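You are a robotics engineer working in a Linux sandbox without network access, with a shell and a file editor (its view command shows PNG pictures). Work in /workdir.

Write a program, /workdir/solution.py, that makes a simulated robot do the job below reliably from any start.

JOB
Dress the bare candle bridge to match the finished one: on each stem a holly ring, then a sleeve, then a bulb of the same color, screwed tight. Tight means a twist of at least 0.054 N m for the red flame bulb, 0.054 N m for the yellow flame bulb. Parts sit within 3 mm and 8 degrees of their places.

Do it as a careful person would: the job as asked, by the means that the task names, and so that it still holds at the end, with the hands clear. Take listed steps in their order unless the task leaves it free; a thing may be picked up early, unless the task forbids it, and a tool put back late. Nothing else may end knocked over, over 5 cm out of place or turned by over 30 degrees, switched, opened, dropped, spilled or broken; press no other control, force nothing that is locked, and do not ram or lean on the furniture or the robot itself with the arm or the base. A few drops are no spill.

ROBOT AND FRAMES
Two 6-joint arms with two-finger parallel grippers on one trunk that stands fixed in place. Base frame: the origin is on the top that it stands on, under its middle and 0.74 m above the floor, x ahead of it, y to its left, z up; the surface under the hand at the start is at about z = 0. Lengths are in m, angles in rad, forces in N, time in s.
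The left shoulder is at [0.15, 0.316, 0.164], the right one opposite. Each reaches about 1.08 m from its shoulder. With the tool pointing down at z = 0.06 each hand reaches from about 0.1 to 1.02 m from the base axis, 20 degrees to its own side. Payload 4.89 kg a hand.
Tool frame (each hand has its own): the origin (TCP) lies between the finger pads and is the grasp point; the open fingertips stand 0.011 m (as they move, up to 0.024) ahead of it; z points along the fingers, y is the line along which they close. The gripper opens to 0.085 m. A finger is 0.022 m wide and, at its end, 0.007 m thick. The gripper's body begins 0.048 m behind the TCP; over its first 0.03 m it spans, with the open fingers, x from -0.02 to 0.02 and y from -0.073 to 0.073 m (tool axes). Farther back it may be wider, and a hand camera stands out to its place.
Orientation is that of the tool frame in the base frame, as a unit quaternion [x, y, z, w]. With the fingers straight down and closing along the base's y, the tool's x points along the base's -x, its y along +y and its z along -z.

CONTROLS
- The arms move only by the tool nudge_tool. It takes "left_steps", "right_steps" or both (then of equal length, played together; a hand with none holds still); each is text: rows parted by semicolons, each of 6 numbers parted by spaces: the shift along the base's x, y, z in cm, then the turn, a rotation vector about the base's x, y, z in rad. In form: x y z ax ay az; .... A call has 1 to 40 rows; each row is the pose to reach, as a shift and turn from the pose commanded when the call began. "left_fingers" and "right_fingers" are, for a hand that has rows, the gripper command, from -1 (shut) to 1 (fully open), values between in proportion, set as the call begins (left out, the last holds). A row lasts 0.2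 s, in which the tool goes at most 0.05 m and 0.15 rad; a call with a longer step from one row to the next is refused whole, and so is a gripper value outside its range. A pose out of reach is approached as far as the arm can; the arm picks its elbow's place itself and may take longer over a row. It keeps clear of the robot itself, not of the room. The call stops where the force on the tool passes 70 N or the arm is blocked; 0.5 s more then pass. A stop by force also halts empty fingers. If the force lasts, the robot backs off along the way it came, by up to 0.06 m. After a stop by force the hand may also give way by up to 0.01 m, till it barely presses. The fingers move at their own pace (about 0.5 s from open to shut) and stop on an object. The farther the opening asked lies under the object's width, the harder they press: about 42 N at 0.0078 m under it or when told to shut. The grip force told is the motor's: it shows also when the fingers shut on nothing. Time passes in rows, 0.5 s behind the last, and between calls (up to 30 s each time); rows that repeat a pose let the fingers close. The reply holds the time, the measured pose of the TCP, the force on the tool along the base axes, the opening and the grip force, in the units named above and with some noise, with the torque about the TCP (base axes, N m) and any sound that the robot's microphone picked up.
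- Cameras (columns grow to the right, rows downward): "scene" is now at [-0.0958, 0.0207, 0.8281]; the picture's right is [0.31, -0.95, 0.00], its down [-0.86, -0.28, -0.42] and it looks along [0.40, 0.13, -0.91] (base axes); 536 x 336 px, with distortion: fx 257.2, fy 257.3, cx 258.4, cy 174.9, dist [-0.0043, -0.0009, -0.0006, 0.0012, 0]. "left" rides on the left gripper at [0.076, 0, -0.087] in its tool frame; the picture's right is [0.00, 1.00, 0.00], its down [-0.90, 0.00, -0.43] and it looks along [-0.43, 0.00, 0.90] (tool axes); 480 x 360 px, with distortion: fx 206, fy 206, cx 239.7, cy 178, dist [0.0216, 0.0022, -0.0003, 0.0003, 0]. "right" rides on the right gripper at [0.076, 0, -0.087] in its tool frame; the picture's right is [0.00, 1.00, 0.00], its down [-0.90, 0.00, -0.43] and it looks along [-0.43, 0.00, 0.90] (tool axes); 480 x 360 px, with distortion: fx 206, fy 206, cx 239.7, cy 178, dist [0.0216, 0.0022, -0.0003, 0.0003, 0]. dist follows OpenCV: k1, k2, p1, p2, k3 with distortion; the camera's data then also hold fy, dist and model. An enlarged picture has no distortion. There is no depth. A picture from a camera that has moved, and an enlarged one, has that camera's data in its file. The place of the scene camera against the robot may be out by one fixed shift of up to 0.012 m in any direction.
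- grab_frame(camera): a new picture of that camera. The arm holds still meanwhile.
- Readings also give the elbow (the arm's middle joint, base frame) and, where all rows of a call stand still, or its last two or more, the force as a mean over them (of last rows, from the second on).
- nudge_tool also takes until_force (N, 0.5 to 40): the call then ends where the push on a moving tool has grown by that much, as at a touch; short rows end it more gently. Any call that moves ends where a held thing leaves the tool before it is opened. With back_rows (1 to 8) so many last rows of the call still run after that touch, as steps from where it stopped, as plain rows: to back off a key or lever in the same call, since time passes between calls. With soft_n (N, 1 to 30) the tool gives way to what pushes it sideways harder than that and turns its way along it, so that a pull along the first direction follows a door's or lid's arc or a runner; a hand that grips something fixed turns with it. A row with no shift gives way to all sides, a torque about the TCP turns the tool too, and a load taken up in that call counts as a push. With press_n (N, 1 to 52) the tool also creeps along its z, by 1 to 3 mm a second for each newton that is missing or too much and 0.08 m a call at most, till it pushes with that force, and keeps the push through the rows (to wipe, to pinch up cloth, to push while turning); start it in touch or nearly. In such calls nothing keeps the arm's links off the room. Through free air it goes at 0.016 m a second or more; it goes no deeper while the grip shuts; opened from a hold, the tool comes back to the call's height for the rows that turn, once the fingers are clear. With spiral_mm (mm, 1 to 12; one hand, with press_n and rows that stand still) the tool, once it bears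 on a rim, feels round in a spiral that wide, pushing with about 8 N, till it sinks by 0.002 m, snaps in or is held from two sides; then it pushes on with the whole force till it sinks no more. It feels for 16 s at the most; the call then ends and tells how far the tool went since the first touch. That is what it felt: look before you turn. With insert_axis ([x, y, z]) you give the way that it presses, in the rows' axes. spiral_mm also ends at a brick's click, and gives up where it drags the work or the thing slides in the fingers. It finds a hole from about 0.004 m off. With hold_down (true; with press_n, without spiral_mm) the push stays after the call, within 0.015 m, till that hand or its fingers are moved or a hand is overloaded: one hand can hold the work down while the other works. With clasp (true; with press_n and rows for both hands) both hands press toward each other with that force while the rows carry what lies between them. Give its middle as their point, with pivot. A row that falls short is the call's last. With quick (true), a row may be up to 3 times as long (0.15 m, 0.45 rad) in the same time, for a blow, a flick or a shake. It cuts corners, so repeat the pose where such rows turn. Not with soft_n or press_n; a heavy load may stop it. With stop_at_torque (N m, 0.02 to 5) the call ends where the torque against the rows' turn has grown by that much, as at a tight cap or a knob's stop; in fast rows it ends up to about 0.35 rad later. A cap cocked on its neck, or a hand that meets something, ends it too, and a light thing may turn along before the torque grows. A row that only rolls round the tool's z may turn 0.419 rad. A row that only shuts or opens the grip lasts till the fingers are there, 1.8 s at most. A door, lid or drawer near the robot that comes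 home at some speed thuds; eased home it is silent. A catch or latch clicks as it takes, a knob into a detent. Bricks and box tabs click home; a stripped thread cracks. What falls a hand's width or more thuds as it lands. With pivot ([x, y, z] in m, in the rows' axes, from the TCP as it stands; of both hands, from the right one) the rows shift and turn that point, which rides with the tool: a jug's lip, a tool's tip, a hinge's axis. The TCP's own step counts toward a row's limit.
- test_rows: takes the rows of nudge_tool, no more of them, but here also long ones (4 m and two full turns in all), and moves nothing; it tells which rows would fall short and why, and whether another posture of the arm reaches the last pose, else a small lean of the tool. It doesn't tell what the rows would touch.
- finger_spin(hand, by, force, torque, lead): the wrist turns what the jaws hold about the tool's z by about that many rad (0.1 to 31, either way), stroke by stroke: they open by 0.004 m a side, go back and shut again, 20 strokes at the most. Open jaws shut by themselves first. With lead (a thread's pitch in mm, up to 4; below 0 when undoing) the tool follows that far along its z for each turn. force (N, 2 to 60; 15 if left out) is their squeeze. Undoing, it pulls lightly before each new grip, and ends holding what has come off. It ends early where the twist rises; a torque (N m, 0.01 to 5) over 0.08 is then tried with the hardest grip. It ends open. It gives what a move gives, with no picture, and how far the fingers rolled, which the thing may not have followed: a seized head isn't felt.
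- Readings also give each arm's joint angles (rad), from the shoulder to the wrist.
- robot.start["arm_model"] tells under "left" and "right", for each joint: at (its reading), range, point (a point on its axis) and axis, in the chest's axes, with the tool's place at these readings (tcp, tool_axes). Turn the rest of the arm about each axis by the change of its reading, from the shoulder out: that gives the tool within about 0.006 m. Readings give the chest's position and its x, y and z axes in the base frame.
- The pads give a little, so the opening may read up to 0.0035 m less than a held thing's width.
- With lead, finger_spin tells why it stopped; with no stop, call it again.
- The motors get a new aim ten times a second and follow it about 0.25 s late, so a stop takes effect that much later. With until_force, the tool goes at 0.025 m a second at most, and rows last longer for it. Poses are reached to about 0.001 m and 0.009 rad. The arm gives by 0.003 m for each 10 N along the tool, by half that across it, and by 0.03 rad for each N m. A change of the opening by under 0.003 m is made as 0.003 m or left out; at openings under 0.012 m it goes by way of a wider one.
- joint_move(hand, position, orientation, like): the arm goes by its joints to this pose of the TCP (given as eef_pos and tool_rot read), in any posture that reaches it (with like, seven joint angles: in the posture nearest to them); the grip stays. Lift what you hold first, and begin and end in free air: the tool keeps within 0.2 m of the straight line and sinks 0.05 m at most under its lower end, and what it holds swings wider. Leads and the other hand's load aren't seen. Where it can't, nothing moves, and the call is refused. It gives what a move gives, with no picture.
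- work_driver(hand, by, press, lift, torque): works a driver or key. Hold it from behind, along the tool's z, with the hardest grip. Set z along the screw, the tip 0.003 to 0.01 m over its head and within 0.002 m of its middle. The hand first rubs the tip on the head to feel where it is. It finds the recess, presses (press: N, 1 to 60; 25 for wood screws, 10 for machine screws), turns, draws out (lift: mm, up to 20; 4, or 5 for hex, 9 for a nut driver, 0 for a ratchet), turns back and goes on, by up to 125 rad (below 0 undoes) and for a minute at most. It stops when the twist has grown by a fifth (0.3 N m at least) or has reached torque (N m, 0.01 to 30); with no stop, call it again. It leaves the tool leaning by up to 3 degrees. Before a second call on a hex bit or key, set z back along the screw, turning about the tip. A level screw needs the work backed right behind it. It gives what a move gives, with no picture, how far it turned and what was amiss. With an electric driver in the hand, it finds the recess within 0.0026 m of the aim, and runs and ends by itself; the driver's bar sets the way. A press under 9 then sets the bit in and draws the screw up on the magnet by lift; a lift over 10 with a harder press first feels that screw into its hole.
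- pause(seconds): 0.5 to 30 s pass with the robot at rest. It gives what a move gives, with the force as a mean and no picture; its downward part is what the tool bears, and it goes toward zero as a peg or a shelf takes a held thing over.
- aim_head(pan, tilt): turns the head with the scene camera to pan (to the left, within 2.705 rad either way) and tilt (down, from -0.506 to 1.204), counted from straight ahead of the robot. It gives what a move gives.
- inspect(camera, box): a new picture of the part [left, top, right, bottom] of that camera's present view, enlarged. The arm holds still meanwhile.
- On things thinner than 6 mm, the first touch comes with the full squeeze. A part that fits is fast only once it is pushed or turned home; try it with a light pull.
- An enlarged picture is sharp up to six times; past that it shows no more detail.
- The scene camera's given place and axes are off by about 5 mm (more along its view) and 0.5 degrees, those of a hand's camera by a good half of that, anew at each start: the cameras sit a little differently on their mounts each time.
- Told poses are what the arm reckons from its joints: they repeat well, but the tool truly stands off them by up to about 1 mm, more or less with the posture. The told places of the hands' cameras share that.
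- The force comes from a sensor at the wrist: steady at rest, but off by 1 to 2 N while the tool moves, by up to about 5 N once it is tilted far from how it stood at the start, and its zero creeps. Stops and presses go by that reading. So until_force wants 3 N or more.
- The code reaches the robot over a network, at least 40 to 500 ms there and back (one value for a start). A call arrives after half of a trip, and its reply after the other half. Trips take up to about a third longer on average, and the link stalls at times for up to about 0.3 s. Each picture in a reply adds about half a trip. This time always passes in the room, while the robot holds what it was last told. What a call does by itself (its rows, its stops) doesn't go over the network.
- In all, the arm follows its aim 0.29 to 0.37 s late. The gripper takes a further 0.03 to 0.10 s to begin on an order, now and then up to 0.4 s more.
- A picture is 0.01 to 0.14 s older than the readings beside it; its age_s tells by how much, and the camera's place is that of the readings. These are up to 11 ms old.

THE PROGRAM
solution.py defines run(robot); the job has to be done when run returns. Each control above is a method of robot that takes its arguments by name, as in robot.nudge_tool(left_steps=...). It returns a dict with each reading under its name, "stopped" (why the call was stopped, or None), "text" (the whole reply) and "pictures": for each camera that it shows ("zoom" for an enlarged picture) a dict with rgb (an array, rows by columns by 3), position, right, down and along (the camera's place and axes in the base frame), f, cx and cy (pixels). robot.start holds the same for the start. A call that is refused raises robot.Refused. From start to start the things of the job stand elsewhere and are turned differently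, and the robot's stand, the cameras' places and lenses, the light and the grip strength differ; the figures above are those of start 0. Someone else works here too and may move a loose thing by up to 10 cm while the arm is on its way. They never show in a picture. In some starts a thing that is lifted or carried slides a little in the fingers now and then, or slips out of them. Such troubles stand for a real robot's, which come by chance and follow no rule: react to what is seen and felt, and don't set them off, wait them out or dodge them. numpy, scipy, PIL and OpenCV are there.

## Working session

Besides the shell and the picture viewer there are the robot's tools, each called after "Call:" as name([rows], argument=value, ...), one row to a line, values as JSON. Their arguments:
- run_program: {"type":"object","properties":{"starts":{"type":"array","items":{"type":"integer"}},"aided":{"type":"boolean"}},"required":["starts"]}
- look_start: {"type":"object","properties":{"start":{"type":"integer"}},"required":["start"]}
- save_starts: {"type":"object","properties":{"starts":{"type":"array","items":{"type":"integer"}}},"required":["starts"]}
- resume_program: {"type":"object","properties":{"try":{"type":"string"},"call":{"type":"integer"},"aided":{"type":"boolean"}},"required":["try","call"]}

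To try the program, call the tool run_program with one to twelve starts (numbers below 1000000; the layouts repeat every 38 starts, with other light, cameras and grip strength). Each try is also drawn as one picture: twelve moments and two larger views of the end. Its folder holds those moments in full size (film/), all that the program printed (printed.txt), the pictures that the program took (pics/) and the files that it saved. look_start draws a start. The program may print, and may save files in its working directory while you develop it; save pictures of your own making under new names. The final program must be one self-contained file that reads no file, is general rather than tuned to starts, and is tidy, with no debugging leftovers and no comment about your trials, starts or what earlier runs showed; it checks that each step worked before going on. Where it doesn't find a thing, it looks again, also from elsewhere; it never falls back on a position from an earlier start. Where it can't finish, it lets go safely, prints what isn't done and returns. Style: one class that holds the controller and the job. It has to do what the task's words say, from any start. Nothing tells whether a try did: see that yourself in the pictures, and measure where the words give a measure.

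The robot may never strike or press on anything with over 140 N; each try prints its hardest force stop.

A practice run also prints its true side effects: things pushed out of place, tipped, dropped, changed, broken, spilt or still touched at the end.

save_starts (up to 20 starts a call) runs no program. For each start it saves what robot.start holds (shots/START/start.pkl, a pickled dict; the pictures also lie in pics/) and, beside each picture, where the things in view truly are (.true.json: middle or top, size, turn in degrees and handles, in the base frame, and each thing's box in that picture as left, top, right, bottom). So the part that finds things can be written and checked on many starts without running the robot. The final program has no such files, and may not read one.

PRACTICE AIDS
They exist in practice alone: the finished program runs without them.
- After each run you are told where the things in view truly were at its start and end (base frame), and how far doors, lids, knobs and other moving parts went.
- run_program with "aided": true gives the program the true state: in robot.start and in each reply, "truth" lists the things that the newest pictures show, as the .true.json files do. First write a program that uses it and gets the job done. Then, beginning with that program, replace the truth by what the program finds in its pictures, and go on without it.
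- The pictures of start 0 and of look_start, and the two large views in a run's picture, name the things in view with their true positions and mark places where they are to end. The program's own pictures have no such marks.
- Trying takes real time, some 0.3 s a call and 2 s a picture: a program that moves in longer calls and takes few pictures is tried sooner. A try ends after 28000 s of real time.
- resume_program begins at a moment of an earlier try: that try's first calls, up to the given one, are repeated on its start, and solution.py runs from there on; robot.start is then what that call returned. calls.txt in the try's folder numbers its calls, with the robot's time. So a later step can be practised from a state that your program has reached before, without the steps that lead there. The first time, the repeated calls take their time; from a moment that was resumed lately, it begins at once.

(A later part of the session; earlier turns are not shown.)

View /workdir/dev/m.png

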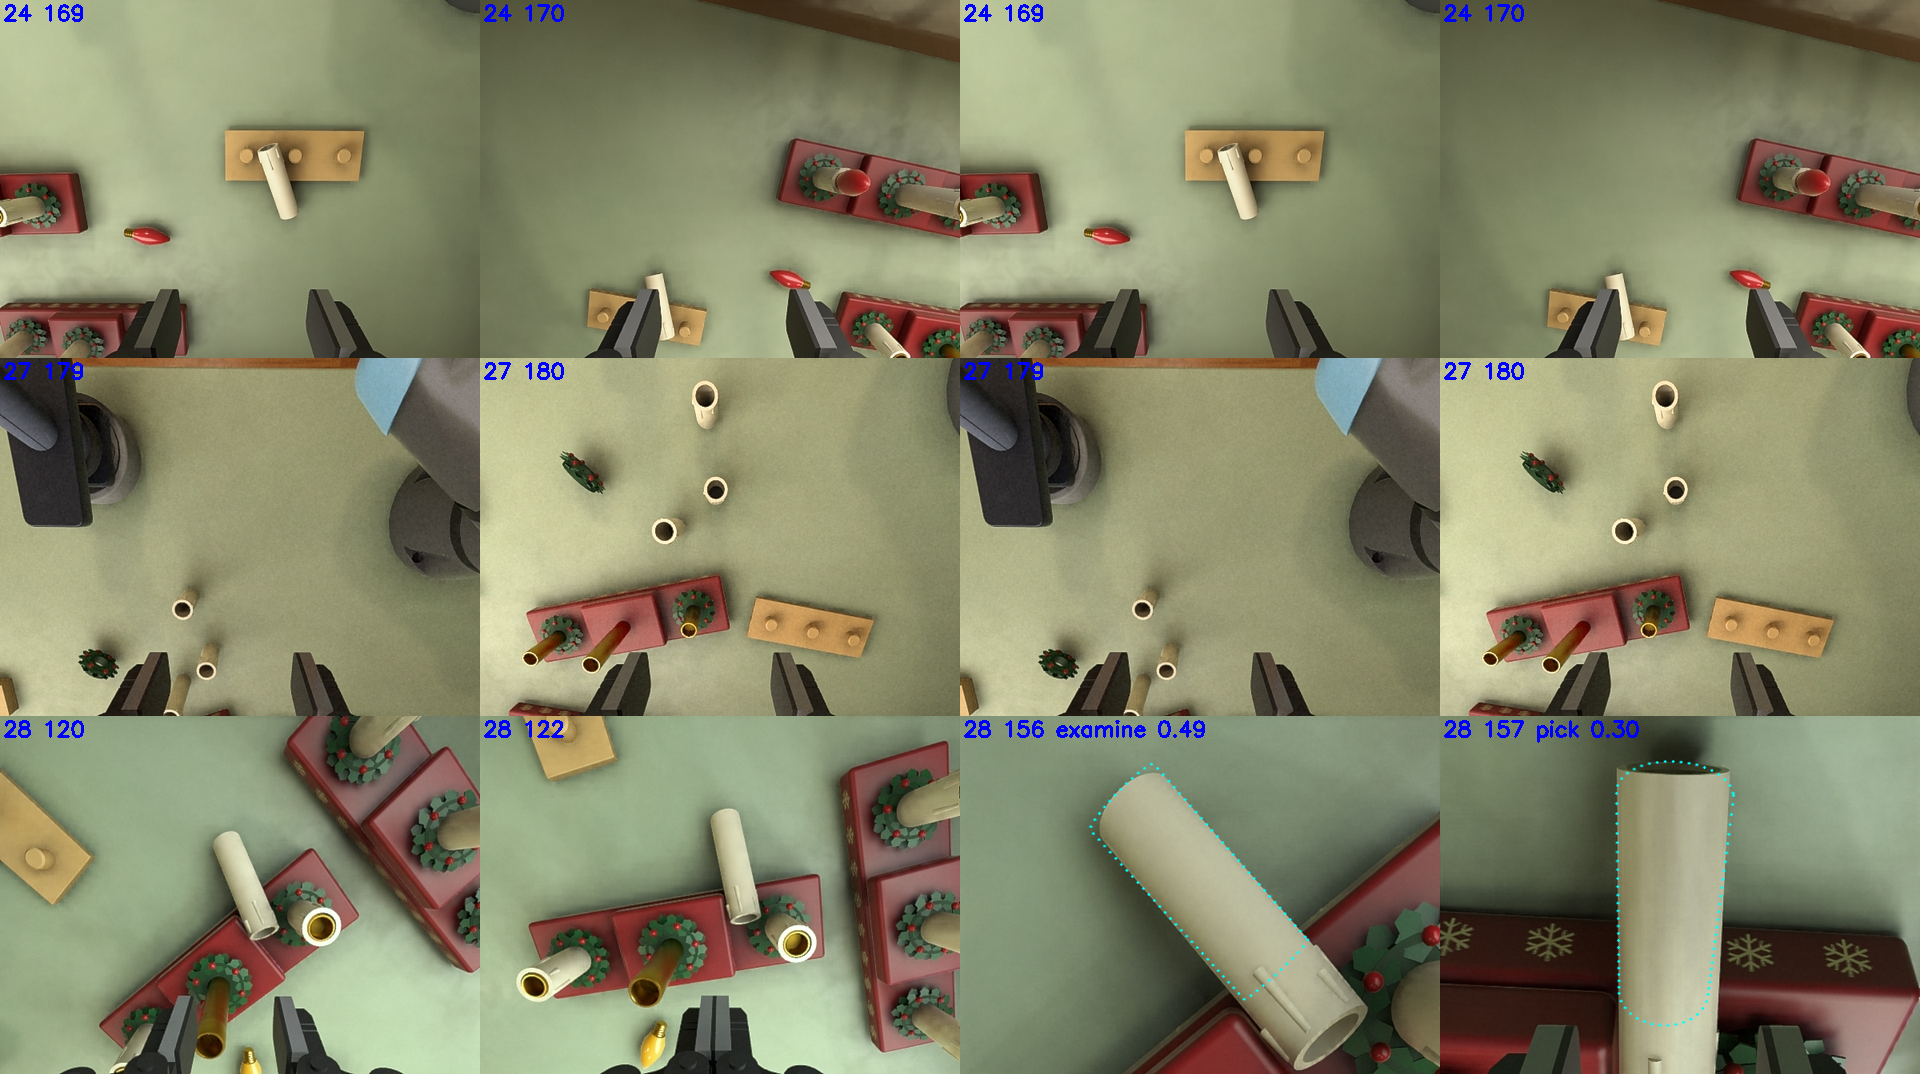

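```bash
cd /workdir && wc -l src/*.py && cat src/p7_job.py
```

```text
  182 src/p1_shapes.py
  252 src/p2_arm.py
   97 src/p3_view.py
  175 src/p4_find.py
  259 src/p4b_measure.py
  103 src/p4c_grasp.py
  168 src/p5_motion.py
  146 src/p6_look.py
  411 src/p7_job.py
 1793 total

    # ------------------------------------------------------------ planning

    def stems_for(self, thing):
        """The stems that are ready for this part, the low ones first."""
        return [i for i in (0, 2, 1) if len(self.bare.fitted[i]) == KINDS.index(thing.kind)
                and abs(seated(self.bare, i, thing.kind).length - thing.length) < 0.005
                and thing.colour in (None, self.colours[i])]

    def stem_poses(self, hand, held, index):
        """Tool poses that hold a part at the mouth of a stem; order lists those with room, the best first.

        Where the fingers have no room at the seat, the part is to slide the last bit by itself.
        """
        top, gap = stem_top(self.bare, index), WIDTH[held.kind]
        places, axes = poses_for(held, top + held.length / 2 * UP)
        seen = self.ranked(hand, [looking_past(held, places, axes)], axes, gap, load=thing_balls(held))
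        for last_bit in (0.0, 0.02):
            depth = top[2] - seated(self.bare, index, held.kind).foot[2] - max(last_bit, 0.006)
            stages = lifted(places, -depth, 0.04, -depth / 2, 0.0)
            order = [i for i in self.ranked(hand, stages, axes, gap + PLAY) if i in seen]
            if len(order) > 1 or held.kind != "ring":
                break
        return Rec(places=places, axes=axes, order=order, last_bit=last_bit)

    def free_grasps(self, hand, thing, grasps):
        """Indices of the grasps for which this hand has room, the best first."""
        places, axes, above = (stacked(grasps, field) for field in ("place", "axes", "above"))
        stages = [places, places + 0.012 * UP, (places + above) / 2, *lifted(above, 0.0, 0.025, 0.05)]
        openings, penalty, order = stacked(grasps, "opening"), stacked(grasps, "penalty"), []
        for opening in np.unique(openings):
            group = np.nonzero(openings == opening)[0]
            order += list(group[self.ranked(
                hand, [stage[group] for stage in stages], axes[group], opening, penalty[group], thing)])
        return order

    def plan(self, thing):
        """The most useful way to take a part: a hand, grasps in order, and what they allow."""
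        grasps, plans = grasps_of(thing), []
        for hand in (self.hand, OTHER[self.hand]):
            order = self.free_grasps(hand, thing, grasps)
            direct = [i for i in order if grasps[i].use == TO_STEM]
            for i in direct[:4]:
                held = as_held(thing, grasps[i].place, grasps[i].axes)
                if any(len(self.stem_poses(hand, held, index).order) > 1 for index in self.stems_for(thing)):
                    return Rec(hand=hand, order=[i] + [j for j in direct if j != i], use=TO_STEM)
            standing = [i for i in order if grasps[i].use == TO_STAND]
            plans += [Rec(hand=hand, order=indices, use=use)
                      for use, indices in ((TO_STAND, standing), (TO_MOVE, order)) if indices]
        return max(plans, key=lambda plan: (plan.use, -grasps[plan.order[0]].opening), default=None)

    def choose(self, kind):
        """The part to take next, with its plan; it may be one that lies in the way."""
        wanted = [thing for thing in self.parts if thing.kind == kind]
        fitting = [thing for thing in wanted if self.stems_for(thing)]
        options = [(thing, plan) for thing in fitting or wanted if (plan := self.plan(thing))]
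        if options:
            return max(options, key=lambda option: (
                option[0].score > 0.3, self.stems_for(option[0]) != [1], option[1].use, option[1].hand == self.hand))
        for blocked in fitting:
            for thing in sorted(self.parts, key=lambda t: np.linalg.norm(middle(t) - middle(blocked)))[1:]:
                near = distance_between(thing_balls(thing), thing_balls(blocked)) < 0.05
                if near and (plan := self.plan(thing)):
                    return thing, plan
            if is_lying(blocked):
                return blocked, Rec(hand="left" if blocked.foot[1] > 0 else "right")
        self.outdated = True
        raise Failed(f"no {kind} that is still needed was found within reach")

    # ------------------------------------------------------------ handling parts

    def forget(self, thing):
        self.parts = [other for other in self.parts if other is not thing]

    def examine(self, thing):
        """Looks at a part and its neighbours from above, and measures it closely."""
        self.look_round(middle(thing))
        near = [other for other in self.parts
                if other.kind == thing.kind and np.linalg.norm((middle(other) - middle(thing))[:2]) < 0.03]
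        if not near:
            raise Failed(f"the {thing.kind} is no longer where it was")
        guess = min(near, key=lambda other: np.linalg.norm(middle(other) - middle(thing)))
        view = self.close_up(guess, 0.02)
        thing = grounded(view, measure_loose(view, guess))
        self.forget(guess)
        if thing.score < 0.4:
            raise Failed(f"what looked like a {thing.kind} is none")
        self.parts.append(thing)
        return thing

    def pick(self, thing, plan):
        """Takes a part with the first of the planned grasps that can be reached, and lifts it."""
        grasps = grasps_of(thing)
        opening = grasps[plan.order[0]].opening
        order = [i for i in plan.order if grasps[i].opening == opening]
        i = self.go_to_any(stacked(grasps, "above"), stacked(grasps, "axes"), order, opening)
        view = self.close_up(thing)
        seen = grounded(view, measure_loose(view, thing, 0.002, sure=True))
        if seen.score < 0.4 or seen.axis @ thing.axis < 0.9:
            raise Failed(f"the {thing.kind} is no longer where it was")
        grasp = grasps_of(seen)[i]
        if not self.feel(grasp.place + 0.012 * UP, grasp.axes, shift=0.02, until_force=10):
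            self.feel(grasp.place, grasp.axes, shift=0.006, until_force=8)
        is_down = self.pose()[0][2] < grasp.place[2] + 0.003
        if is_down:
            self.set_fingers(grasp.width - SQUEEZE)
        place, axes = self.pose()
        if is_down and -0.003 < self.gap() - grasp.width < opening - grasp.width - 0.004:
            self.forget(thing)
            self.held = changed(as_held(seen, place, axes), width=grasp.width, up=axes[2],
                                origin=middle(seen), use=plan.use, tries=0)
        else:
            self.set_fingers(opening)
        self.rise(0.012, shift=0.01)
        self.slide(grasp.above)
        if not self.held:
            raise Failed(f"the fingers did not get hold of the {thing.kind}")

    def roll_aside(self, thing):
        """Rolls a lying part toward its freer side, in short strokes of the shut fingertips."""
        others = self.scene(self.hand, without=thing).things
        way = max((side * unit(np.cross(UP, thing.axis)) for side in (1, -1)),
                  key=lambda way: distance_between(thing_balls(moved(thing, 0.02 * way)), others))
        crown = middle(thing) + 0.002 * way + (BULB_RADIUS + fingertip(0)) * UP
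        places = np.tile(crown, (len(YAWS), 1))
        axes = np.array([tool_down(heading(way) + yaw) for yaw in YAWS])
        stages = lifted(places, 0.008, 0.03, 0.07) + lifted(places + 0.028 * way, 0.008)
        for hand in (self.hand, OTHER[self.hand]):
            if order := self.ranked(hand, stages, axes, 0.0, np.abs(np.sin(YAWS)), thing):
                self.use(hand)
                break
        i = self.go_to_any(places + 0.03 * UP, axes, order, 0.0)
        for stroke in range(3):
            place = crown + 0.007 * stroke * way
            self.slide(place + 0.007 * UP, axes[i], shift=0.015)
            if not self.feel(place - 0.004 * UP, axes[i], shift=0.002, until_force=3):
                break
            self.slide(self.pose()[0] + 0.014 * way - 0.0007 * UP, axes[i], shift=0.003)
            self.rise(0.008, shift=0.004)
            self.forget(thing)
            thing = moved(thing, 0.007 * way)
            self.parts.append(thing)

    def fetch(self, kind):
        """Picks up the part that is to be handled next, or makes room for the fingers."""
        thing, plan = self.choose(kind)
        self.use(plan.hand)
        thing = self.examine(thing)
        plan = self.plan(thing)
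        if plan:
            self.use(plan.hand)
            self.pick(thing, plan)
        elif is_lying(thing):
            self.roll_aside(thing)
        else:
            raise Failed(f"there is no room to take the {thing.kind}")

    def measure_held(self):
        """Looks how the part lies between the fingers now; tells whether it could be made out."""
        view = self.close_up(moved(self.held, *self.pose()), 0.008)
        seen = moved(self.held, view.tool_place, view.tool_axes)
        for _ in range(3):
            guess, seen = seen, measure_held(view, seen)
            if np.linalg.norm(seen.foot - guess.foot) < 0.0015:
                break
        if seen.score > 0.35:
            self.held = as_held(seen, view.tool_place, view.tool_axes)
        return seen.score > 0.35

    def release(self):
        self.held = None
        self.set_fingers(self.gap() + PLAY)

    def free_spots(self, near):
        """Places on the bare table with room round them and not used before, the nearest first."""
        x, y = np.mgrid[0.15:self.wall - 0.15:0.035, -0.42:0.43:0.035]
        spots = np.column_stack([x.ravel(), y.ravel(), np.zeros(x.size)])
        spots = spots[evidence(self.views, "table", spots[:, None] + circle(0.04, 0.0)) > 0.7]
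        cloud = np.vstack([self.scene(self.hand).things, balls([*SHOULDER.values()], 0.12)]
                          + [balls(spot, 0.0) for spot in self.used_spots])
        room = (np.linalg.norm(spots[:, None, :2] - cloud[:, :2], axis=-1) - cloud[:, 3]).min(1)
        cost = np.linalg.norm(spots - near, axis=1) - 6 * np.minimum(room, 0.09)
        return [spots[i] for i in np.argsort(cost) if room[i] > 0.05]

    def set_down(self):
        """Puts the held part on a free spot, if possible one from which it can go to its stem."""
        held = self.held
        up, height = resting(held)
        enough = TO_STEM if held.kind == "bulb" or up @ held.axis > 0.2 else TO_STAND
        options = []
        for spot in self.free_spots(held.origin)[:30]:
            places, axes = poses_for(held, spot + height * UP, up)
            order = self.ranked(self.hand, lifted(places, 0.003, 0.025, 0.05, 0.1), axes, held.width + PLAY)
            for i in order[:12:2] if abs(up @ held.axis) < 0.2 else order[:1]:
                plan = self.plan(settled(moved(held, places[i], axes[i])))
                options.append((plan.use if plan else -1, spot, places[i], axes[i]))
            if options and (max(option[0] for option in options) >= enough or not self.stems_for(held)):
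                break
        if not options:
            raise Failed(f"there is no free spot for the {held.kind}")
        _, spot, place, axes = max(options, key=lambda option: option[0])
        self.used_spots.append(spot)
        self.travel(inverse_kinematics(self.hand, place + 0.05 * UP, axes))
        if held.width == WIDTH[held.kind] and held.up @ held.axis > -0.7:
            self.measure_held()
        axes = turn_between(axes @ resting(self.held)[0], UP) @ axes
        place = spot + height * UP - axes @ middle(self.held)
        if not self.feel(place + 0.012 * UP, axes, shift=0.025, until_force=6):
            self.feel(place - 0.004 * UP, axes, shift=0.002, until_force=3)
        self.parts.append(settled(moved(self.held, *self.pose())))
        self.release()
        self.rise(0.05, shift=0.02)

    # ------------------------------------------------------------ dressing a stem

    def locate_stem(self, index):
        top = stem_top(self.bare, index)
        socket = measure_socket(self.close_up(part("socket", top), 0.009), top)
        if socket.score < 0.35:
            self.outdated = True
            raise Failed("the stem is no longer where it was")
        self.bare.foot = self.bare.foot + socket.foot - top
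        return socket.foot

    def lower_onto(self, mouth, axes):
        """Lowers the held part onto a stem or into its socket; tells whether it went on."""

        def depth():
            return mouth[2] - self.pose()[0][2]

        self.slide(mouth + 0.012 * UP, axes, shift=0.02)
        touched = (self.feel(mouth + 0.003 * UP, axes, shift=0.004, until_force=8)
                   or self.feel(mouth - 0.011 * UP, axes, shift=0.002, until_force=6))
        if self.held.kind != "bulb":
            return depth() > 0.006
        if touched and 0.0015 < depth() < 0.004:
            self.feel(mouth - 0.007 * UP, axes, shift=0.001, until_force=10)
        if touched and 0.004 < depth() < 0.0095:
            return True
        place = self.pose()[0]
        caught = self.feel(place + 0.006 * UP, axes, shift=0.001, until_force=5)
        if caught:
            self.slide(place, axes, shift=0.002)
        return bool(caught)

    def enter(self, index, poses):
        """Brings the lower end of the held part onto a stem; returns the tool's place at its mouth."""
        self.go_to_any(looking_past(self.held, poses.places, poses.axes), poses.axes, poses.order)
        for aim in (0.0, -0.0012, 0.0012, -0.0024, 0.0024):
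            if not self.measure_held():
                raise Failed(f"the {self.held.kind} could not be made out in the fingers")
            top, axes = self.locate_stem(index), self.pose()[1]
            axes = turn_between(axes @ self.held.axis, UP) @ axes
            mouth = top - axes @ self.held.foot + aim * level(heading(axes[:, 2]))
            if self.lower_onto(mouth, axes):
                return mouth
            self.slide(mouth + 0.012 * UP, axes, shift=0.01, until_force=8)
            self.slide(looking_past(self.held, mouth, axes), axes)
        raise Failed(f"the {self.held.kind} does not go onto its stem")

    def slip_on(self, index, poses):
        """Puts the held ring or sleeve over a stem and down to its seat."""
        mouth, kind = self.enter(index, poses), self.held.kind
        seat = seated(self.bare, index, kind)
        place = mouth - (STEM_TOPS[index] - seat.foot[2]) * UP
        for _ in range(3):
            touched = self.feel(place + max(poses.last_bit, 0.008) * UP, shift=0.005, until_force=10)
            if not touched and not poses.last_bit:
                self.feel(place - 0.003 * UP, shift=0.002, until_force=5)
            self.release()
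            self.slide(mouth + 0.03 * UP if kind == "ring" else place + 0.04 * UP)
            seen = measure_fitted(self.close_up(seat), seat)
            short = seen.foot[2] - seat.foot[2]
            if seen.score < 0.4:
                break
            if short < 0.0025:
                self.bare.fitted[index].append(kind)
                return
            self.slide(place + short * UP, shift=0.01, until_force=8)
            self.set_fingers(WIDTH[kind] - SQUEEZE)
        self.set_fingers(WIDTH[kind] + PLAY)
        self.outdated = True
        raise Failed(f"the {kind} was not seen on its seat")

    def stand_in(self, index, poses):
        """Stands the held bulb in a socket."""
        self.enter(index, poses)
        self.release()
        self.bare.fitted[index].append("bulb")
        self.screwed[index] = 0.0
        self.rise(0.04, shift=0.015)

    def deliver(self):
        """Takes the held part to a stem that is ready for it, or else to the table."""
        self.held.tries += 1
        if self.held.use == TO_STEM and self.held.tries < 3:
            for index in self.stems_for(self.held):
                poses = self.stem_poses(self.hand, self.held, index)
                if poses.order:
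                    return (self.stand_in if self.held.kind == "bulb" else self.slip_on)(index, poses)
        return self.set_down()

    def twist_after(self, angle):
        """Rolls the tool by this angle, and reads the torque about the upright."""
        place, axes = self.pose()
        self.follow(np.array([place] * 3), np.array([axes @ turn(angle * UP)] * 3))
        return self.reading[f"{self.hand}_torque"][2]

    def try_twist(self):
        """Turns the bulb on in small steps with a firm grip; returns the twist that it then holds."""
        slack, twists = self.twist_after(0), []
        self.set_fingers(WIDTH["bulb"] - SQUEEZE)
        while len(twists) < 20 and max(twists, default=0) < TWIST_WANTED:
            twists.append(self.twist_after(0.02) - slack)
        self.set_fingers(WIDTH["bulb"] + PLAY)
        return np.mean(twists[-2:])

    def spin(self, index, angle):
        """Turns the bulb in or out along its thread; tells whether the twist ended that."""
        reply = self.call("finger_spin", hand=self.hand, by=angle, torque=0.07 if angle > 0 else 0.3,
                          lead=np.copysign(2000 * np.pi * (THREAD_END - THREAD_START) / THREAD_ANGLE, angle))
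        self.screwed[index] += np.copysign(reply["fingers rolled"], angle)
        return "twist" in reply["text"]

    def tighten(self, index):
        """Takes a bulb that stands in its socket from above and screws it tight."""
        depth = np.interp(self.screwed[index], [0, THREAD_ANGLE], [THREAD_START, THREAD_END])
        bulb = part("bulb", stem_top(self.bare, index) - depth * UP)
        axes = np.array([tool_down(yaw) for yaw in YAWS])
        places = np.tile(bulb.foot + 0.042 * UP, (len(YAWS), 1))
        for hand in (self.hand, OTHER[self.hand]):
            roll = np.nan_to_num(inverse_kinematics(hand, places, axes)[:, 5])
            order = self.ranked(hand, lifted(places, 0.0, 0.02, 0.06), axes, WIDTH["bulb"] + PLAY, np.abs(roll))
            if order:
                self.use(hand)
                break
        i = self.go_to_any(places + 0.06 * UP, axes, order, WIDTH["bulb"] + PLAY)
        seen = measure_fitted(self.close_up(bulb), bulb)
        if seen.score < 0.35 or seen.axis[2] < np.cos(0.2):
            self.bare.fitted[index].pop()
            self.outdated = True
            raise Failed("the bulb does not stand in its socket")
        self.slide(places[i], axes[i], shift=0.015, until_force=8)
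        for _ in range(6):
            left = 1.3 * THREAD_ANGLE - self.screwed[index]
            if left < 1:
                break
            if self.spin(index, min(10.0, left)) and (twist := self.try_twist()) > 1.3 * TWIST_NEEDED:
                if self.screwed[index] > 0.6 * THREAD_ANGLE:
                    self.tight[index] = True
                    print(f"The bulb on stem {index + 1} is tight at {twist:.2f} N m.")
                    return
                self.spin(index, -self.screwed[index])
                self.feel(places[i] - 0.002 * UP, shift=0.002, until_force=5)
                self.set_fingers(WIDTH["bulb"] + PLAY)
        self.screwed[index] = THREAD_ANGLE
        raise Failed("the bulb did not get tight")

    # ------------------------------------------------------------ the job

    def missing(self):
        fitted = self.bare.fitted if self.bare else [[]] * 3
        return [(kind, index) for kind in KINDS for index in range(3) if kind not in fitted[index]]

    def step(self):
        """Does the next thing that the job needs."""
        if self.outdated:
            return self.survey()
        for hand in (self.hand, OTHER[self.hand]):
            if not self.mount[hand].any():
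                self.use(hand)
                return self.calibrate()
        if self.held:
            return self.deliver()
        for index in range(3):
            if "bulb" in self.bare.fitted[index] and not self.tight[index]:
                return self.tighten(index)
        return self.fetch(self.missing()[0][0])

    def withdraw(self):
        """Lets go of a part that is still held, and takes both arms out of the way."""
        if self.held:
            try:
                self.set_down()
            except Failed:
                if self.held:
                    self.feel(self.pose()[0] * [1, 1, 0], shift=0.005, until_force=3)
                    self.release()
        self.park()

    def run(self):
        least_left, steps = np.inf, 0
        while not all(self.tight) and steps < PATIENCE:
            try:
                self.step()
            except Failed as failure:
                print(f"Trying again: {failure}.")
            left = len(self.missing()) + self.tight.count(False)
            least_left, steps = min(least_left, left), 0 if left < least_left else steps + 1
        try:
            self.withdraw()
        except Failed as failure:
            print(f"The hand could not be taken away: {failure}.")
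        for kind, index in self.missing():
            print(f"Not done: the {kind} on stem {index + 1}.")
        for index in np.nonzero(np.logical_not(self.tight))[0]:
            print(f"Not done: screwing tight the bulb on stem {index + 1}.")


def run(robot):
    BridgeDresser(robot).run()
```

```bash
cd /workdir && cat dev/tw.py && cat dev/log.py && cat dev/drop.py && python3 dev/tw.py '028_*'; cat src/p1_shapes.py | head -80
```

```text
import re,glob,sys
for r in sorted(glob.glob('/workdir/runs/'+sys.argv[1])):
    seq=[];out=[]
    for l in open(r+'/log.txt'):
        m=re.search(r'(twist_after|set_fingers|spin) p .* Tz (\S+) gap (\S+)',l)
        if m and m.group(1)=='twist_after': seq.append(m.group(2)); g=m.group(3)
        elif m and m.group(1)=='spin' or 'PRINT' in l:
            if seq: out.append(' '.join(str(int(round(100*float(x)))) for x in seq)); seq=[]
    print(r[-11:],' | '.join(out[:14]))
# DEV
import pickle,sys,traceback,time
np.set_printoptions(precision=4,suppress=True,linewidth=200)
_LOG=open('log.txt','w'); _PICS=[]; _FITS=[]; _STATES={}; _E=[]
def note(*a): print('%6.1f'%_E[0].reading['time_s'],*a,file=_LOG,flush=True)
def mm(v): return np.round(1000*np.asarray(v),1).tolist()
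_print=print
def print(*a,**k):
    if 'file' in k: return _print(*a,**k)
    _print(*a); note('PRINT',*a)
def _wrap(name):
    f=globals()[name]
    def g(view,thing,*a,**k):
        out=f(view,thing,*a,**k); who=sys._getframe(1).f_code.co_name
        if who!='find_parts':
            t0=part('socket',thing) if name=='measure_socket' else thing
            _FITS.append(dict(fn=name,who=who,pic=view.index,before=vars(t0),after=vars(out),args=(a,k)))
            if who!='calibrate':
                R=view.tool_axes.T if name=='measure_held' else np.eye(3)
                note('  fit',who,out.kind,'pic',view.index,'score %.2f'%out.score,'at',mm(middle(out)),'dfoot',mm(R@(out.foot-t0.foot)),'daxis %.1f'%np.degrees(np.arccos(np.clip(out.axis@t0.axis,-1,1))),'z %.3f'%out.axis[2])
        return out
    globals()[name]=g
for _n in('measure_loose','measure_held','measure_socket','measure_fitted'): _wrap(_n)
class Exp(BridgeDresser):
    n=0
    def call(s,control,**a):
        r=super().call(control,**a); s.n+=1; h=s.hand
        extra=[x for x in r['text'].split('\n') if x and not x.startswith(('left_','right_','chest','head','time_s','right joint','left joint'))] if control!='inspect' else []
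        if control!='inspect' and (extra or 'until_force' in a or sys._getframe(min(3,len(traceback.extract_stack())-1)).f_code.co_name in('twist_after','set_fingers')):
            who=[f.name for f in traceback.extract_stack() if f.name not in('play','follow','feel','slide','call','g','rise')][-1]
            note('  #%d'%s.n,who,'p',mm(s.pose()[0]),'F',np.round(r[h+'_wrist_force'],1).tolist(),'Tz',r[h+'_torque'][2],'gap',r[h+'_finger_gap'],*[x[:130] for x in extra])
        return r
    def step(s):
        _STATES[s.n]=pickle.dumps({k:v for k,v in vars(s).items() if k not in('robot','reading','views')})
        return super().step()
    def picture(s,box):
        v=super().picture(box); v.index=len(_PICS); p=dict(v.picture); p['rgb']=cv2.imencode('.png',p['rgb'])[1]
        _PICS.append(dict(pic=p,mount=s.mount[s.hand],hand=s.hand,q={h:s.joints(h) for h in HANDS},gap=s.gap(),wide=tuple(box)==WIDE_BOX,t=s.reading['time_s'],offset=s.offset[s.hand]))
        return v
def _trace(name):
    f=getattr(BridgeDresser,name)
    def g(s,*a,**k):
        note('#%d'%s.n,name,s.hand,*[x if not isinstance(x,Rec) else (x.kind,x.colour,x.length,mm(middle(x)),x.axis.round(2).tolist()) for x in a if not hasattr(x,'order') and not isinstance(x,np.ndarray)])
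        out=f(s,*a,**k)
        if name=='survey':
            note('  bare',mm(s.bare.foot),round(s.bare.yaw,2),round(getattr(s.bare,"score",9),2),'fin',mm(s.finished.foot),round(s.finished.score,2),s.colours,'boards',len(s.boards))
            for x in s.parts: note('  part',x.kind,x.colour,x.length,mm(middle(x)),x.axis.round(2).tolist(),round(x.score,2))
        if name=='calibrate': note('  mount',mm(s.mount[s.hand]),'bare',mm(s.bare.foot))
        if name=='lower_onto': note('  depth',mm(a[0][2]-s.pose()[0][2]),out,'off',mm((s.pose()[0]-a[0])@level(heading(a[1][:,2]))))
        return out
    setattr(Exp,name,g)
for _n in('survey','calibrate','examine','pick','set_down','lower_onto','slip_on','stand_in','tighten','roll_aside','check_stems'): _trace(_n)
def run(robot):
    e=Exp(robot); _E.append(e)
    try:
        if 'STATES' in globals():
            t=min(STATES,key=lambda t:abs(t-robot.start['time_s'])); vars(e).update(pickle.loads(STATES[t]))
            if 'pictures' in STATES_EXTRA: robot.start['pictures']={**robot.start.get('pictures',{}),**{h:dict(STATES_EXTRA['pictures'][h],rgb=np.zeros((360,480,3),'u1')) for h in HANDS}}
        globals().get('experiment',Exp.run)(e)
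    except Exception: print(traceback.format_exc())
    note('END cpu',time.process_time())
    pickle.dump(dict(pics=_PICS,fits=_FITS,states=_STATES),open('log.pkl','wb'))
_rnd=np.random.default_rng(7); _DROPS=None
_follow=BridgeDresser.follow
def follow(s,places,axes,opening=None,**o):
    global _DROPS,_rnd
    if _DROPS is None:
        _rnd=np.random.default_rng(int(abs(s.robot.start['left_eef_pos'][0])*1e4)); _DROPS={k:int(_rnd.integers(3)) for k in KINDS}
    if s.held and s.held.tries==1 and sys._getframe(1).f_code.co_name=='travel' and _DROPS.get(s.held.kind)==sum(s.held.kind in f for f in s.bare.fitted):
        del _DROPS[s.held.kind]
        n=int(_rnd.integers(4,min(12,len(places))))
        _follow(s,places[:n],axes[:n]); kind=s.held.kind; s.held=None; s.set_fingers(s.gap()+0.006); s.outdated=True
        note('DROP',kind,'row',n,'of',len(places),mm(s.pose()[0]))
        raise Failed(f'TEST DROP {kind}')
    return _follow(s,places,axes,opening,**o)
Exp.follow=follow
028_start10 
028_start11 
028_start12 
028_start13 
028_start14 
028_start16 
028_start17 
028_start18 
028_start20 
028_start21 
/028_start5 
/028_start8 
"""Dress the bare candle bridge to match the finished one: rings, then sleeves, then bulbs."""
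import re
from types import SimpleNamespace as Rec

import cv2
import numpy as np
from scipy.optimize import least_squares
from scipy.spatial.transform import Rotation

# ---------------------------------------------------------------- shapes of the things (m)

UP = np.array([0.0, 0.0, 1.0])
KINDS = ("ring", "sleeve", "bulb")
BRIDGE_SIZE = (0.25, 0.072, 0.024)
STEP_SIZE = (0.08, 0.072, 0.044)
BOARD_SIZE = (0.16, 0.054, 0.02)
STEM_OFFSETS = (-0.085, 0.0, 0.085)
STEM_FEET = (0.024, 0.044, 0.024)
STEM_TOPS = (0.097, 0.142, 0.097)
STEM_RADIUS = 0.009
SOCKET_BORE, SOCKET_RIM = 0.007, 0.0079
RING_RADIUS, RING_BORE, RING_HEIGHT = 0.025, 0.009, 0.012
BERRY_RADIUS, BERRY_CIRCLE, BERRY_HEIGHT = 0.0027, 0.0184, 0.013
SLEEVE_RADIUS, SLEEVE_BORE = 0.0117, 0.0089
SHORT, TALL = 0.06, 0.085
BULB_RADIUS, BULB_LENGTH, BULB_WAIST = 0.011, 0.057, 0.029
THREAD_START, THREAD_END, THREAD_ANGLE = 0.006, 0.0125, 6 * np.pi
# Profiles are (height from the lower end, radius).
THREAD = ((0.0, 0.0035), (0.0025, 0.0056), (0.013, 0.0056))
NECK = ((0.013, 0.0073), (0.017, 0.0083))
GLASS = ((0.017, 0.0083), (0.024, 0.011), (0.034, 0.011), (0.046, 0.0073), (0.057, 0.0018))


def unit(v):
    return v / (np.linalg.norm(v, axis=-1, keepdims=True) + 1e-12)


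def dot(a, b):
    return np.sum(a * b, axis=-1)


def level(angle):
    """The horizontal unit vector(s) at this heading."""
    return np.stack([np.cos(angle), np.sin(angle), np.zeros_like(angle)], -1)


def heading(v):
    return float(np.arctan2(v[1], v[0]))


def turn(vector):
    return Rotation.from_rotvec(vector).as_matrix()


def turn_between(a, b):
    """The smallest rotation that takes the unit vector a to b."""
    axis = np.cross(a, b)
    return turn(unit(axis) * np.arctan2(np.linalg.norm(axis), a @ b))


def tool_down(yaw, lean=0.0):
    """Tool axes with the camera behind the heading yaw and the fingers leaning toward it."""
    return turn(yaw * UP) @ turn([0, -lean, 0]) @ np.diag([-1.0, 1.0, -1.0])


def part(kind, foot, axis=UP, **more):
    """A round thing: foot is the middle of its lower end, axis points to its top, mark across."""
    length = {"ring": RING_HEIGHT, "sleeve": TALL, "bulb": BULB_LENGTH, "socket": 0.0}[kind]
    mark = unit(np.cross([0, 1.0, 0] if abs(axis[1]) < 0.9 else [1.0, 0, 0], axis))
    fields = {"length": length, "colour": None, "mark": mark, "gripped": False, **more}
    return Rec(kind=kind, foot=np.array(foot, float), axis=np.array(axis, float), **fields)


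def fixture(kind, pose, **more):
    """A board or a bridge at (x, y, yaw); fitted lists the kinds of part on each stem."""
    fields = {"fitted": [[], [], []], **more}
    return Rec(kind=kind, foot=np.array([pose[0], pose[1], 0.0]), yaw=pose[2], **fields)


def middle(thing):
```

```bash
cd /workdir && for s in 31 34 19; do echo == $s; cat runs/030_start$s/printed.txt | tail -20; done; ls runs/030_start31; grep -n "finger_spin" runs/030_start31/calls.txt | head -20
```

```text
== 31
Trying again: TEST DROP ring.
Trying again: TEST DROP sleeve.
The bulb on stem 1 is tight at 0.13 N m.
Trying again: TEST DROP bulb.
The bulb on stem 3 is tight at 0.08 N m.
The bulb on stem 2 is tight at 0.07 N m.
== 34
Trying again: TEST DROP ring.
Trying again: TEST DROP sleeve.
The bulb on stem 1 is tight at 0.09 N m.
Trying again: TEST DROP bulb.
The bulb on stem 3 is tight at 0.15 N m.
The bulb on stem 2 is tight at 0.15 N m.
== 19
Trying again: TEST DROP ring.
Trying again: TEST DROP sleeve.
Trying again: TEST DROP bulb.
The bulb on stem 1 is tight at 0.13 N m.
The bulb on stem 3 is tight at 0.31 N m.
The bulb on stem 2 is tight at 0.15 N m.
calls.txt
film
film.png
log.pkl
log.txt
pics
printed.txt
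solution.py
297:297 696.5 s finger_spin
298:298 742.9 s finger_spin
370:370 922.5 s finger_spin
371:371 969.6 s finger_spin
411:411 1090.2 s finger_spin
412:412 1136.9 s finger_spin
```

```bash
cd /workdir && grep -h "tight at" runs/028_*/printed.txt | sort | uniq -c | sort -k10 | awk '{print $1,$10}' | tr '\n' ';'; echo; grep -n -A12 "spin" runs/030_start31/log.txt | cut -c1-260 | tail -50; sed -n 370,400p runs/030_start31/calls.txt
```

```text
2 0.10;3 0.10;2 0.11;3 0.11;3 0.11;3 0.12;3 0.12;1 0.13;1 0.13;1 0.13;2 0.14;2 0.14;1 0.15;1 0.15;1 0.16;2 0.17;1 0.18;1 0.20;
185: 696.5   #297 spin p [303.6, -154.1, 129.3] F [-0.3, -0.7, -0.2] Tz 0.01 gap 0.0319 fingers rolled: 10.001 strokes: 5
186: 742.9   #298 spin p [303.0, -154.5, 125.4] F [0.2, -0.4, -0.1] Tz 0.0 gap 0.0319 fingers rolled: 8.674 strokes: 6 stopped: the twist at the wrist rose to the torque asked for
187- 765.0 PRINT The bulb on stem 1 is tight at 0.13 N m.
188- 765.0 #312 examine right ('bulb', 'red', 0.057, [189.7, -229.6, 11.0], [-0.3, 0.95, 0.0])
189- 768.6   fit examine bulb pic 113 score 0.83 at [190.0, -229.5, 11.4] dfoot [-0.4, 0.4, 0.4] daxis 0.7 z 0.000
190- 768.6 #315 pick right ('bulb', 'red', 0.057, [190.0, -229.5, 11.0], [-0.3, 0.95, 0.0])
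191- 775.9   fit pick bulb pic 114 score 0.78 at [189.6, -229.6, 10.6] dfoot [-0.4, -0.1, 0.5] daxis 1.7 z -0.030
192- 779.0   #318 pick p [187.9, -222.6, 38.8] F [-1.4, 0.0, 0.3] Tz 0.09 gap 0.0311
193- 780.7   #319 pick p [188.1, -222.2, 27.7] F [-1.2, -0.6, 0.7] Tz 0.1 gap 0.0311
194- 785.9 #322 stand_in right 2
195- 790.6   #324 set_fingers p [217.1, -204.0, 267.9] F [-1.4, -0.1, 1.1] Tz 0.1 gap 0.0277 heard: thud
196- 790.6 DROP bulb row 10 of 38 [217.1, -204.0, 267.9]
197- 790.6 PRINT Trying again: TEST DROP bulb.
198- 790.6 #324 survey right
--
221: 922.5   #370 spin p [304.8, 16.6, 128.8] F [0.2, -0.2, -0.6] Tz 0.01 gap 0.0319 fingers rolled: 10.001 strokes: 5
222: 969.6   #371 spin p [304.4, 16.7, 125.0] F [0.0, -0.5, -0.2] Tz -0.01 gap 0.0319 fingers rolled: 8.744 strokes: 6 stopped: the twist at the wrist rose to the torque asked for
223- 997.8 PRINT The bulb on stem 3 is tight at 0.08 N m.
224- 997.8 #389 examine left ('bulb', 'yellow', 0.057, [183.4, -122.8, 11.0], [0.38, 0.92, 0.0])
225-1003.8   fit examine bulb pic 134 score 0.88 at [183.6, -121.7, 12.4] dfoot [0.0, 0.7, 1.6] daxis 0.3 z -0.006
226-1003.8 #392 pick left ('bulb', 'yellow', 0.057, [183.6, -121.6, 11.0], [0.38, 0.92, -0.01])
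227-1012.1   fit pick bulb pic 135 score 0.97 at [183.3, -120.9, 11.5] dfoot [-0.3, 0.7, 0.8] daxis 0.5 z -0.015
228-1015.2   #395 pick p [185.9, -114.9, 39.5] F [0.0, 0.1, -0.4] Tz 0.01 gap 0.0319
229-1017.1   #396 pick p [186.0, -114.8, 27.4] F [-0.5, 0.2, -0.8] Tz 0.07 gap 0.0319
230-1022.4 #399 stand_in left 1
231-1029.7   fit measure_held bulb pic 136 score 0.89 at [304.2, -69.6, 212.0] dfoot [1.4, -0.2, 0.6] daxis 1.1 z 1.000
232-1029.7   fit locate_stem socket pic 137 score 0.86 at [303.7, -68.0, 142.0] dfoot [-1.0, 0.6, 0.0] daxis 0.0 z 1.000
233-1029.7 #402 lower_onto left
234-1034.2   #404 lower_onto p [311.9, -53.3, 180.2] F [-0.6, 0.2, -1.0] Tz 0.14 gap 0.0221
--
240:1090.2   #411 spin p [303.7, -67.7, 174.0] F [-0.4, -0.2, -0.1] Tz 0.0 gap 0.0316 fingers rolled: 10.001 strokes: 5
241:1136.9   #412 spin p [303.6, -67.2, 170.3] F [-0.5, -0.4, 0.0] Tz 0.0 gap 0.0319 fingers rolled: 8.674 strokes: 6 stopped: the twist at the wrist rose to the torque asked for
242-1149.8 PRINT The bulb on stem 2 is tight at 0.07 N m.
243-1159.9 END cpu 61.11334264
370 922.5 s finger_spin
371 969.6 s finger_spin
372 971.1 s nudge_tool
373 973.0 s nudge_tool
374 974.5 s nudge_tool
375 976.0 s nudge_tool
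376 977.5 s nudge_tool
377 979.1 s nudge_tool
378 980.6 s nudge_tool
379 982.1 s nudge_tool
380 983.6 s nudge_tool
381 985.1 s nudge_tool
382 986.7 s nudge_tool
383 988.2 s nudge_tool
384 989.8 s nudge_tool
385 991.3 s nudge_tool
386 992.8 s nudge_tool
387 994.4 s nudge_tool
388 995.9 s nudge_tool
389 997.8 s nudge_tool
390 1003.8 s nudge_tool
391 1004.0 s inspect
392 1004.6 s inspect
393 1012.1 s nudge_tool
394 1012.4 s inspect
395 1015.2 s nudge_tool
396 1017.1 s nudge_tool
397 1019.2 s nudge_tool
398 1020.9 s nudge_tool
399 1022.4 s nudge_tool
400 1029.7 s nudge_tool
```

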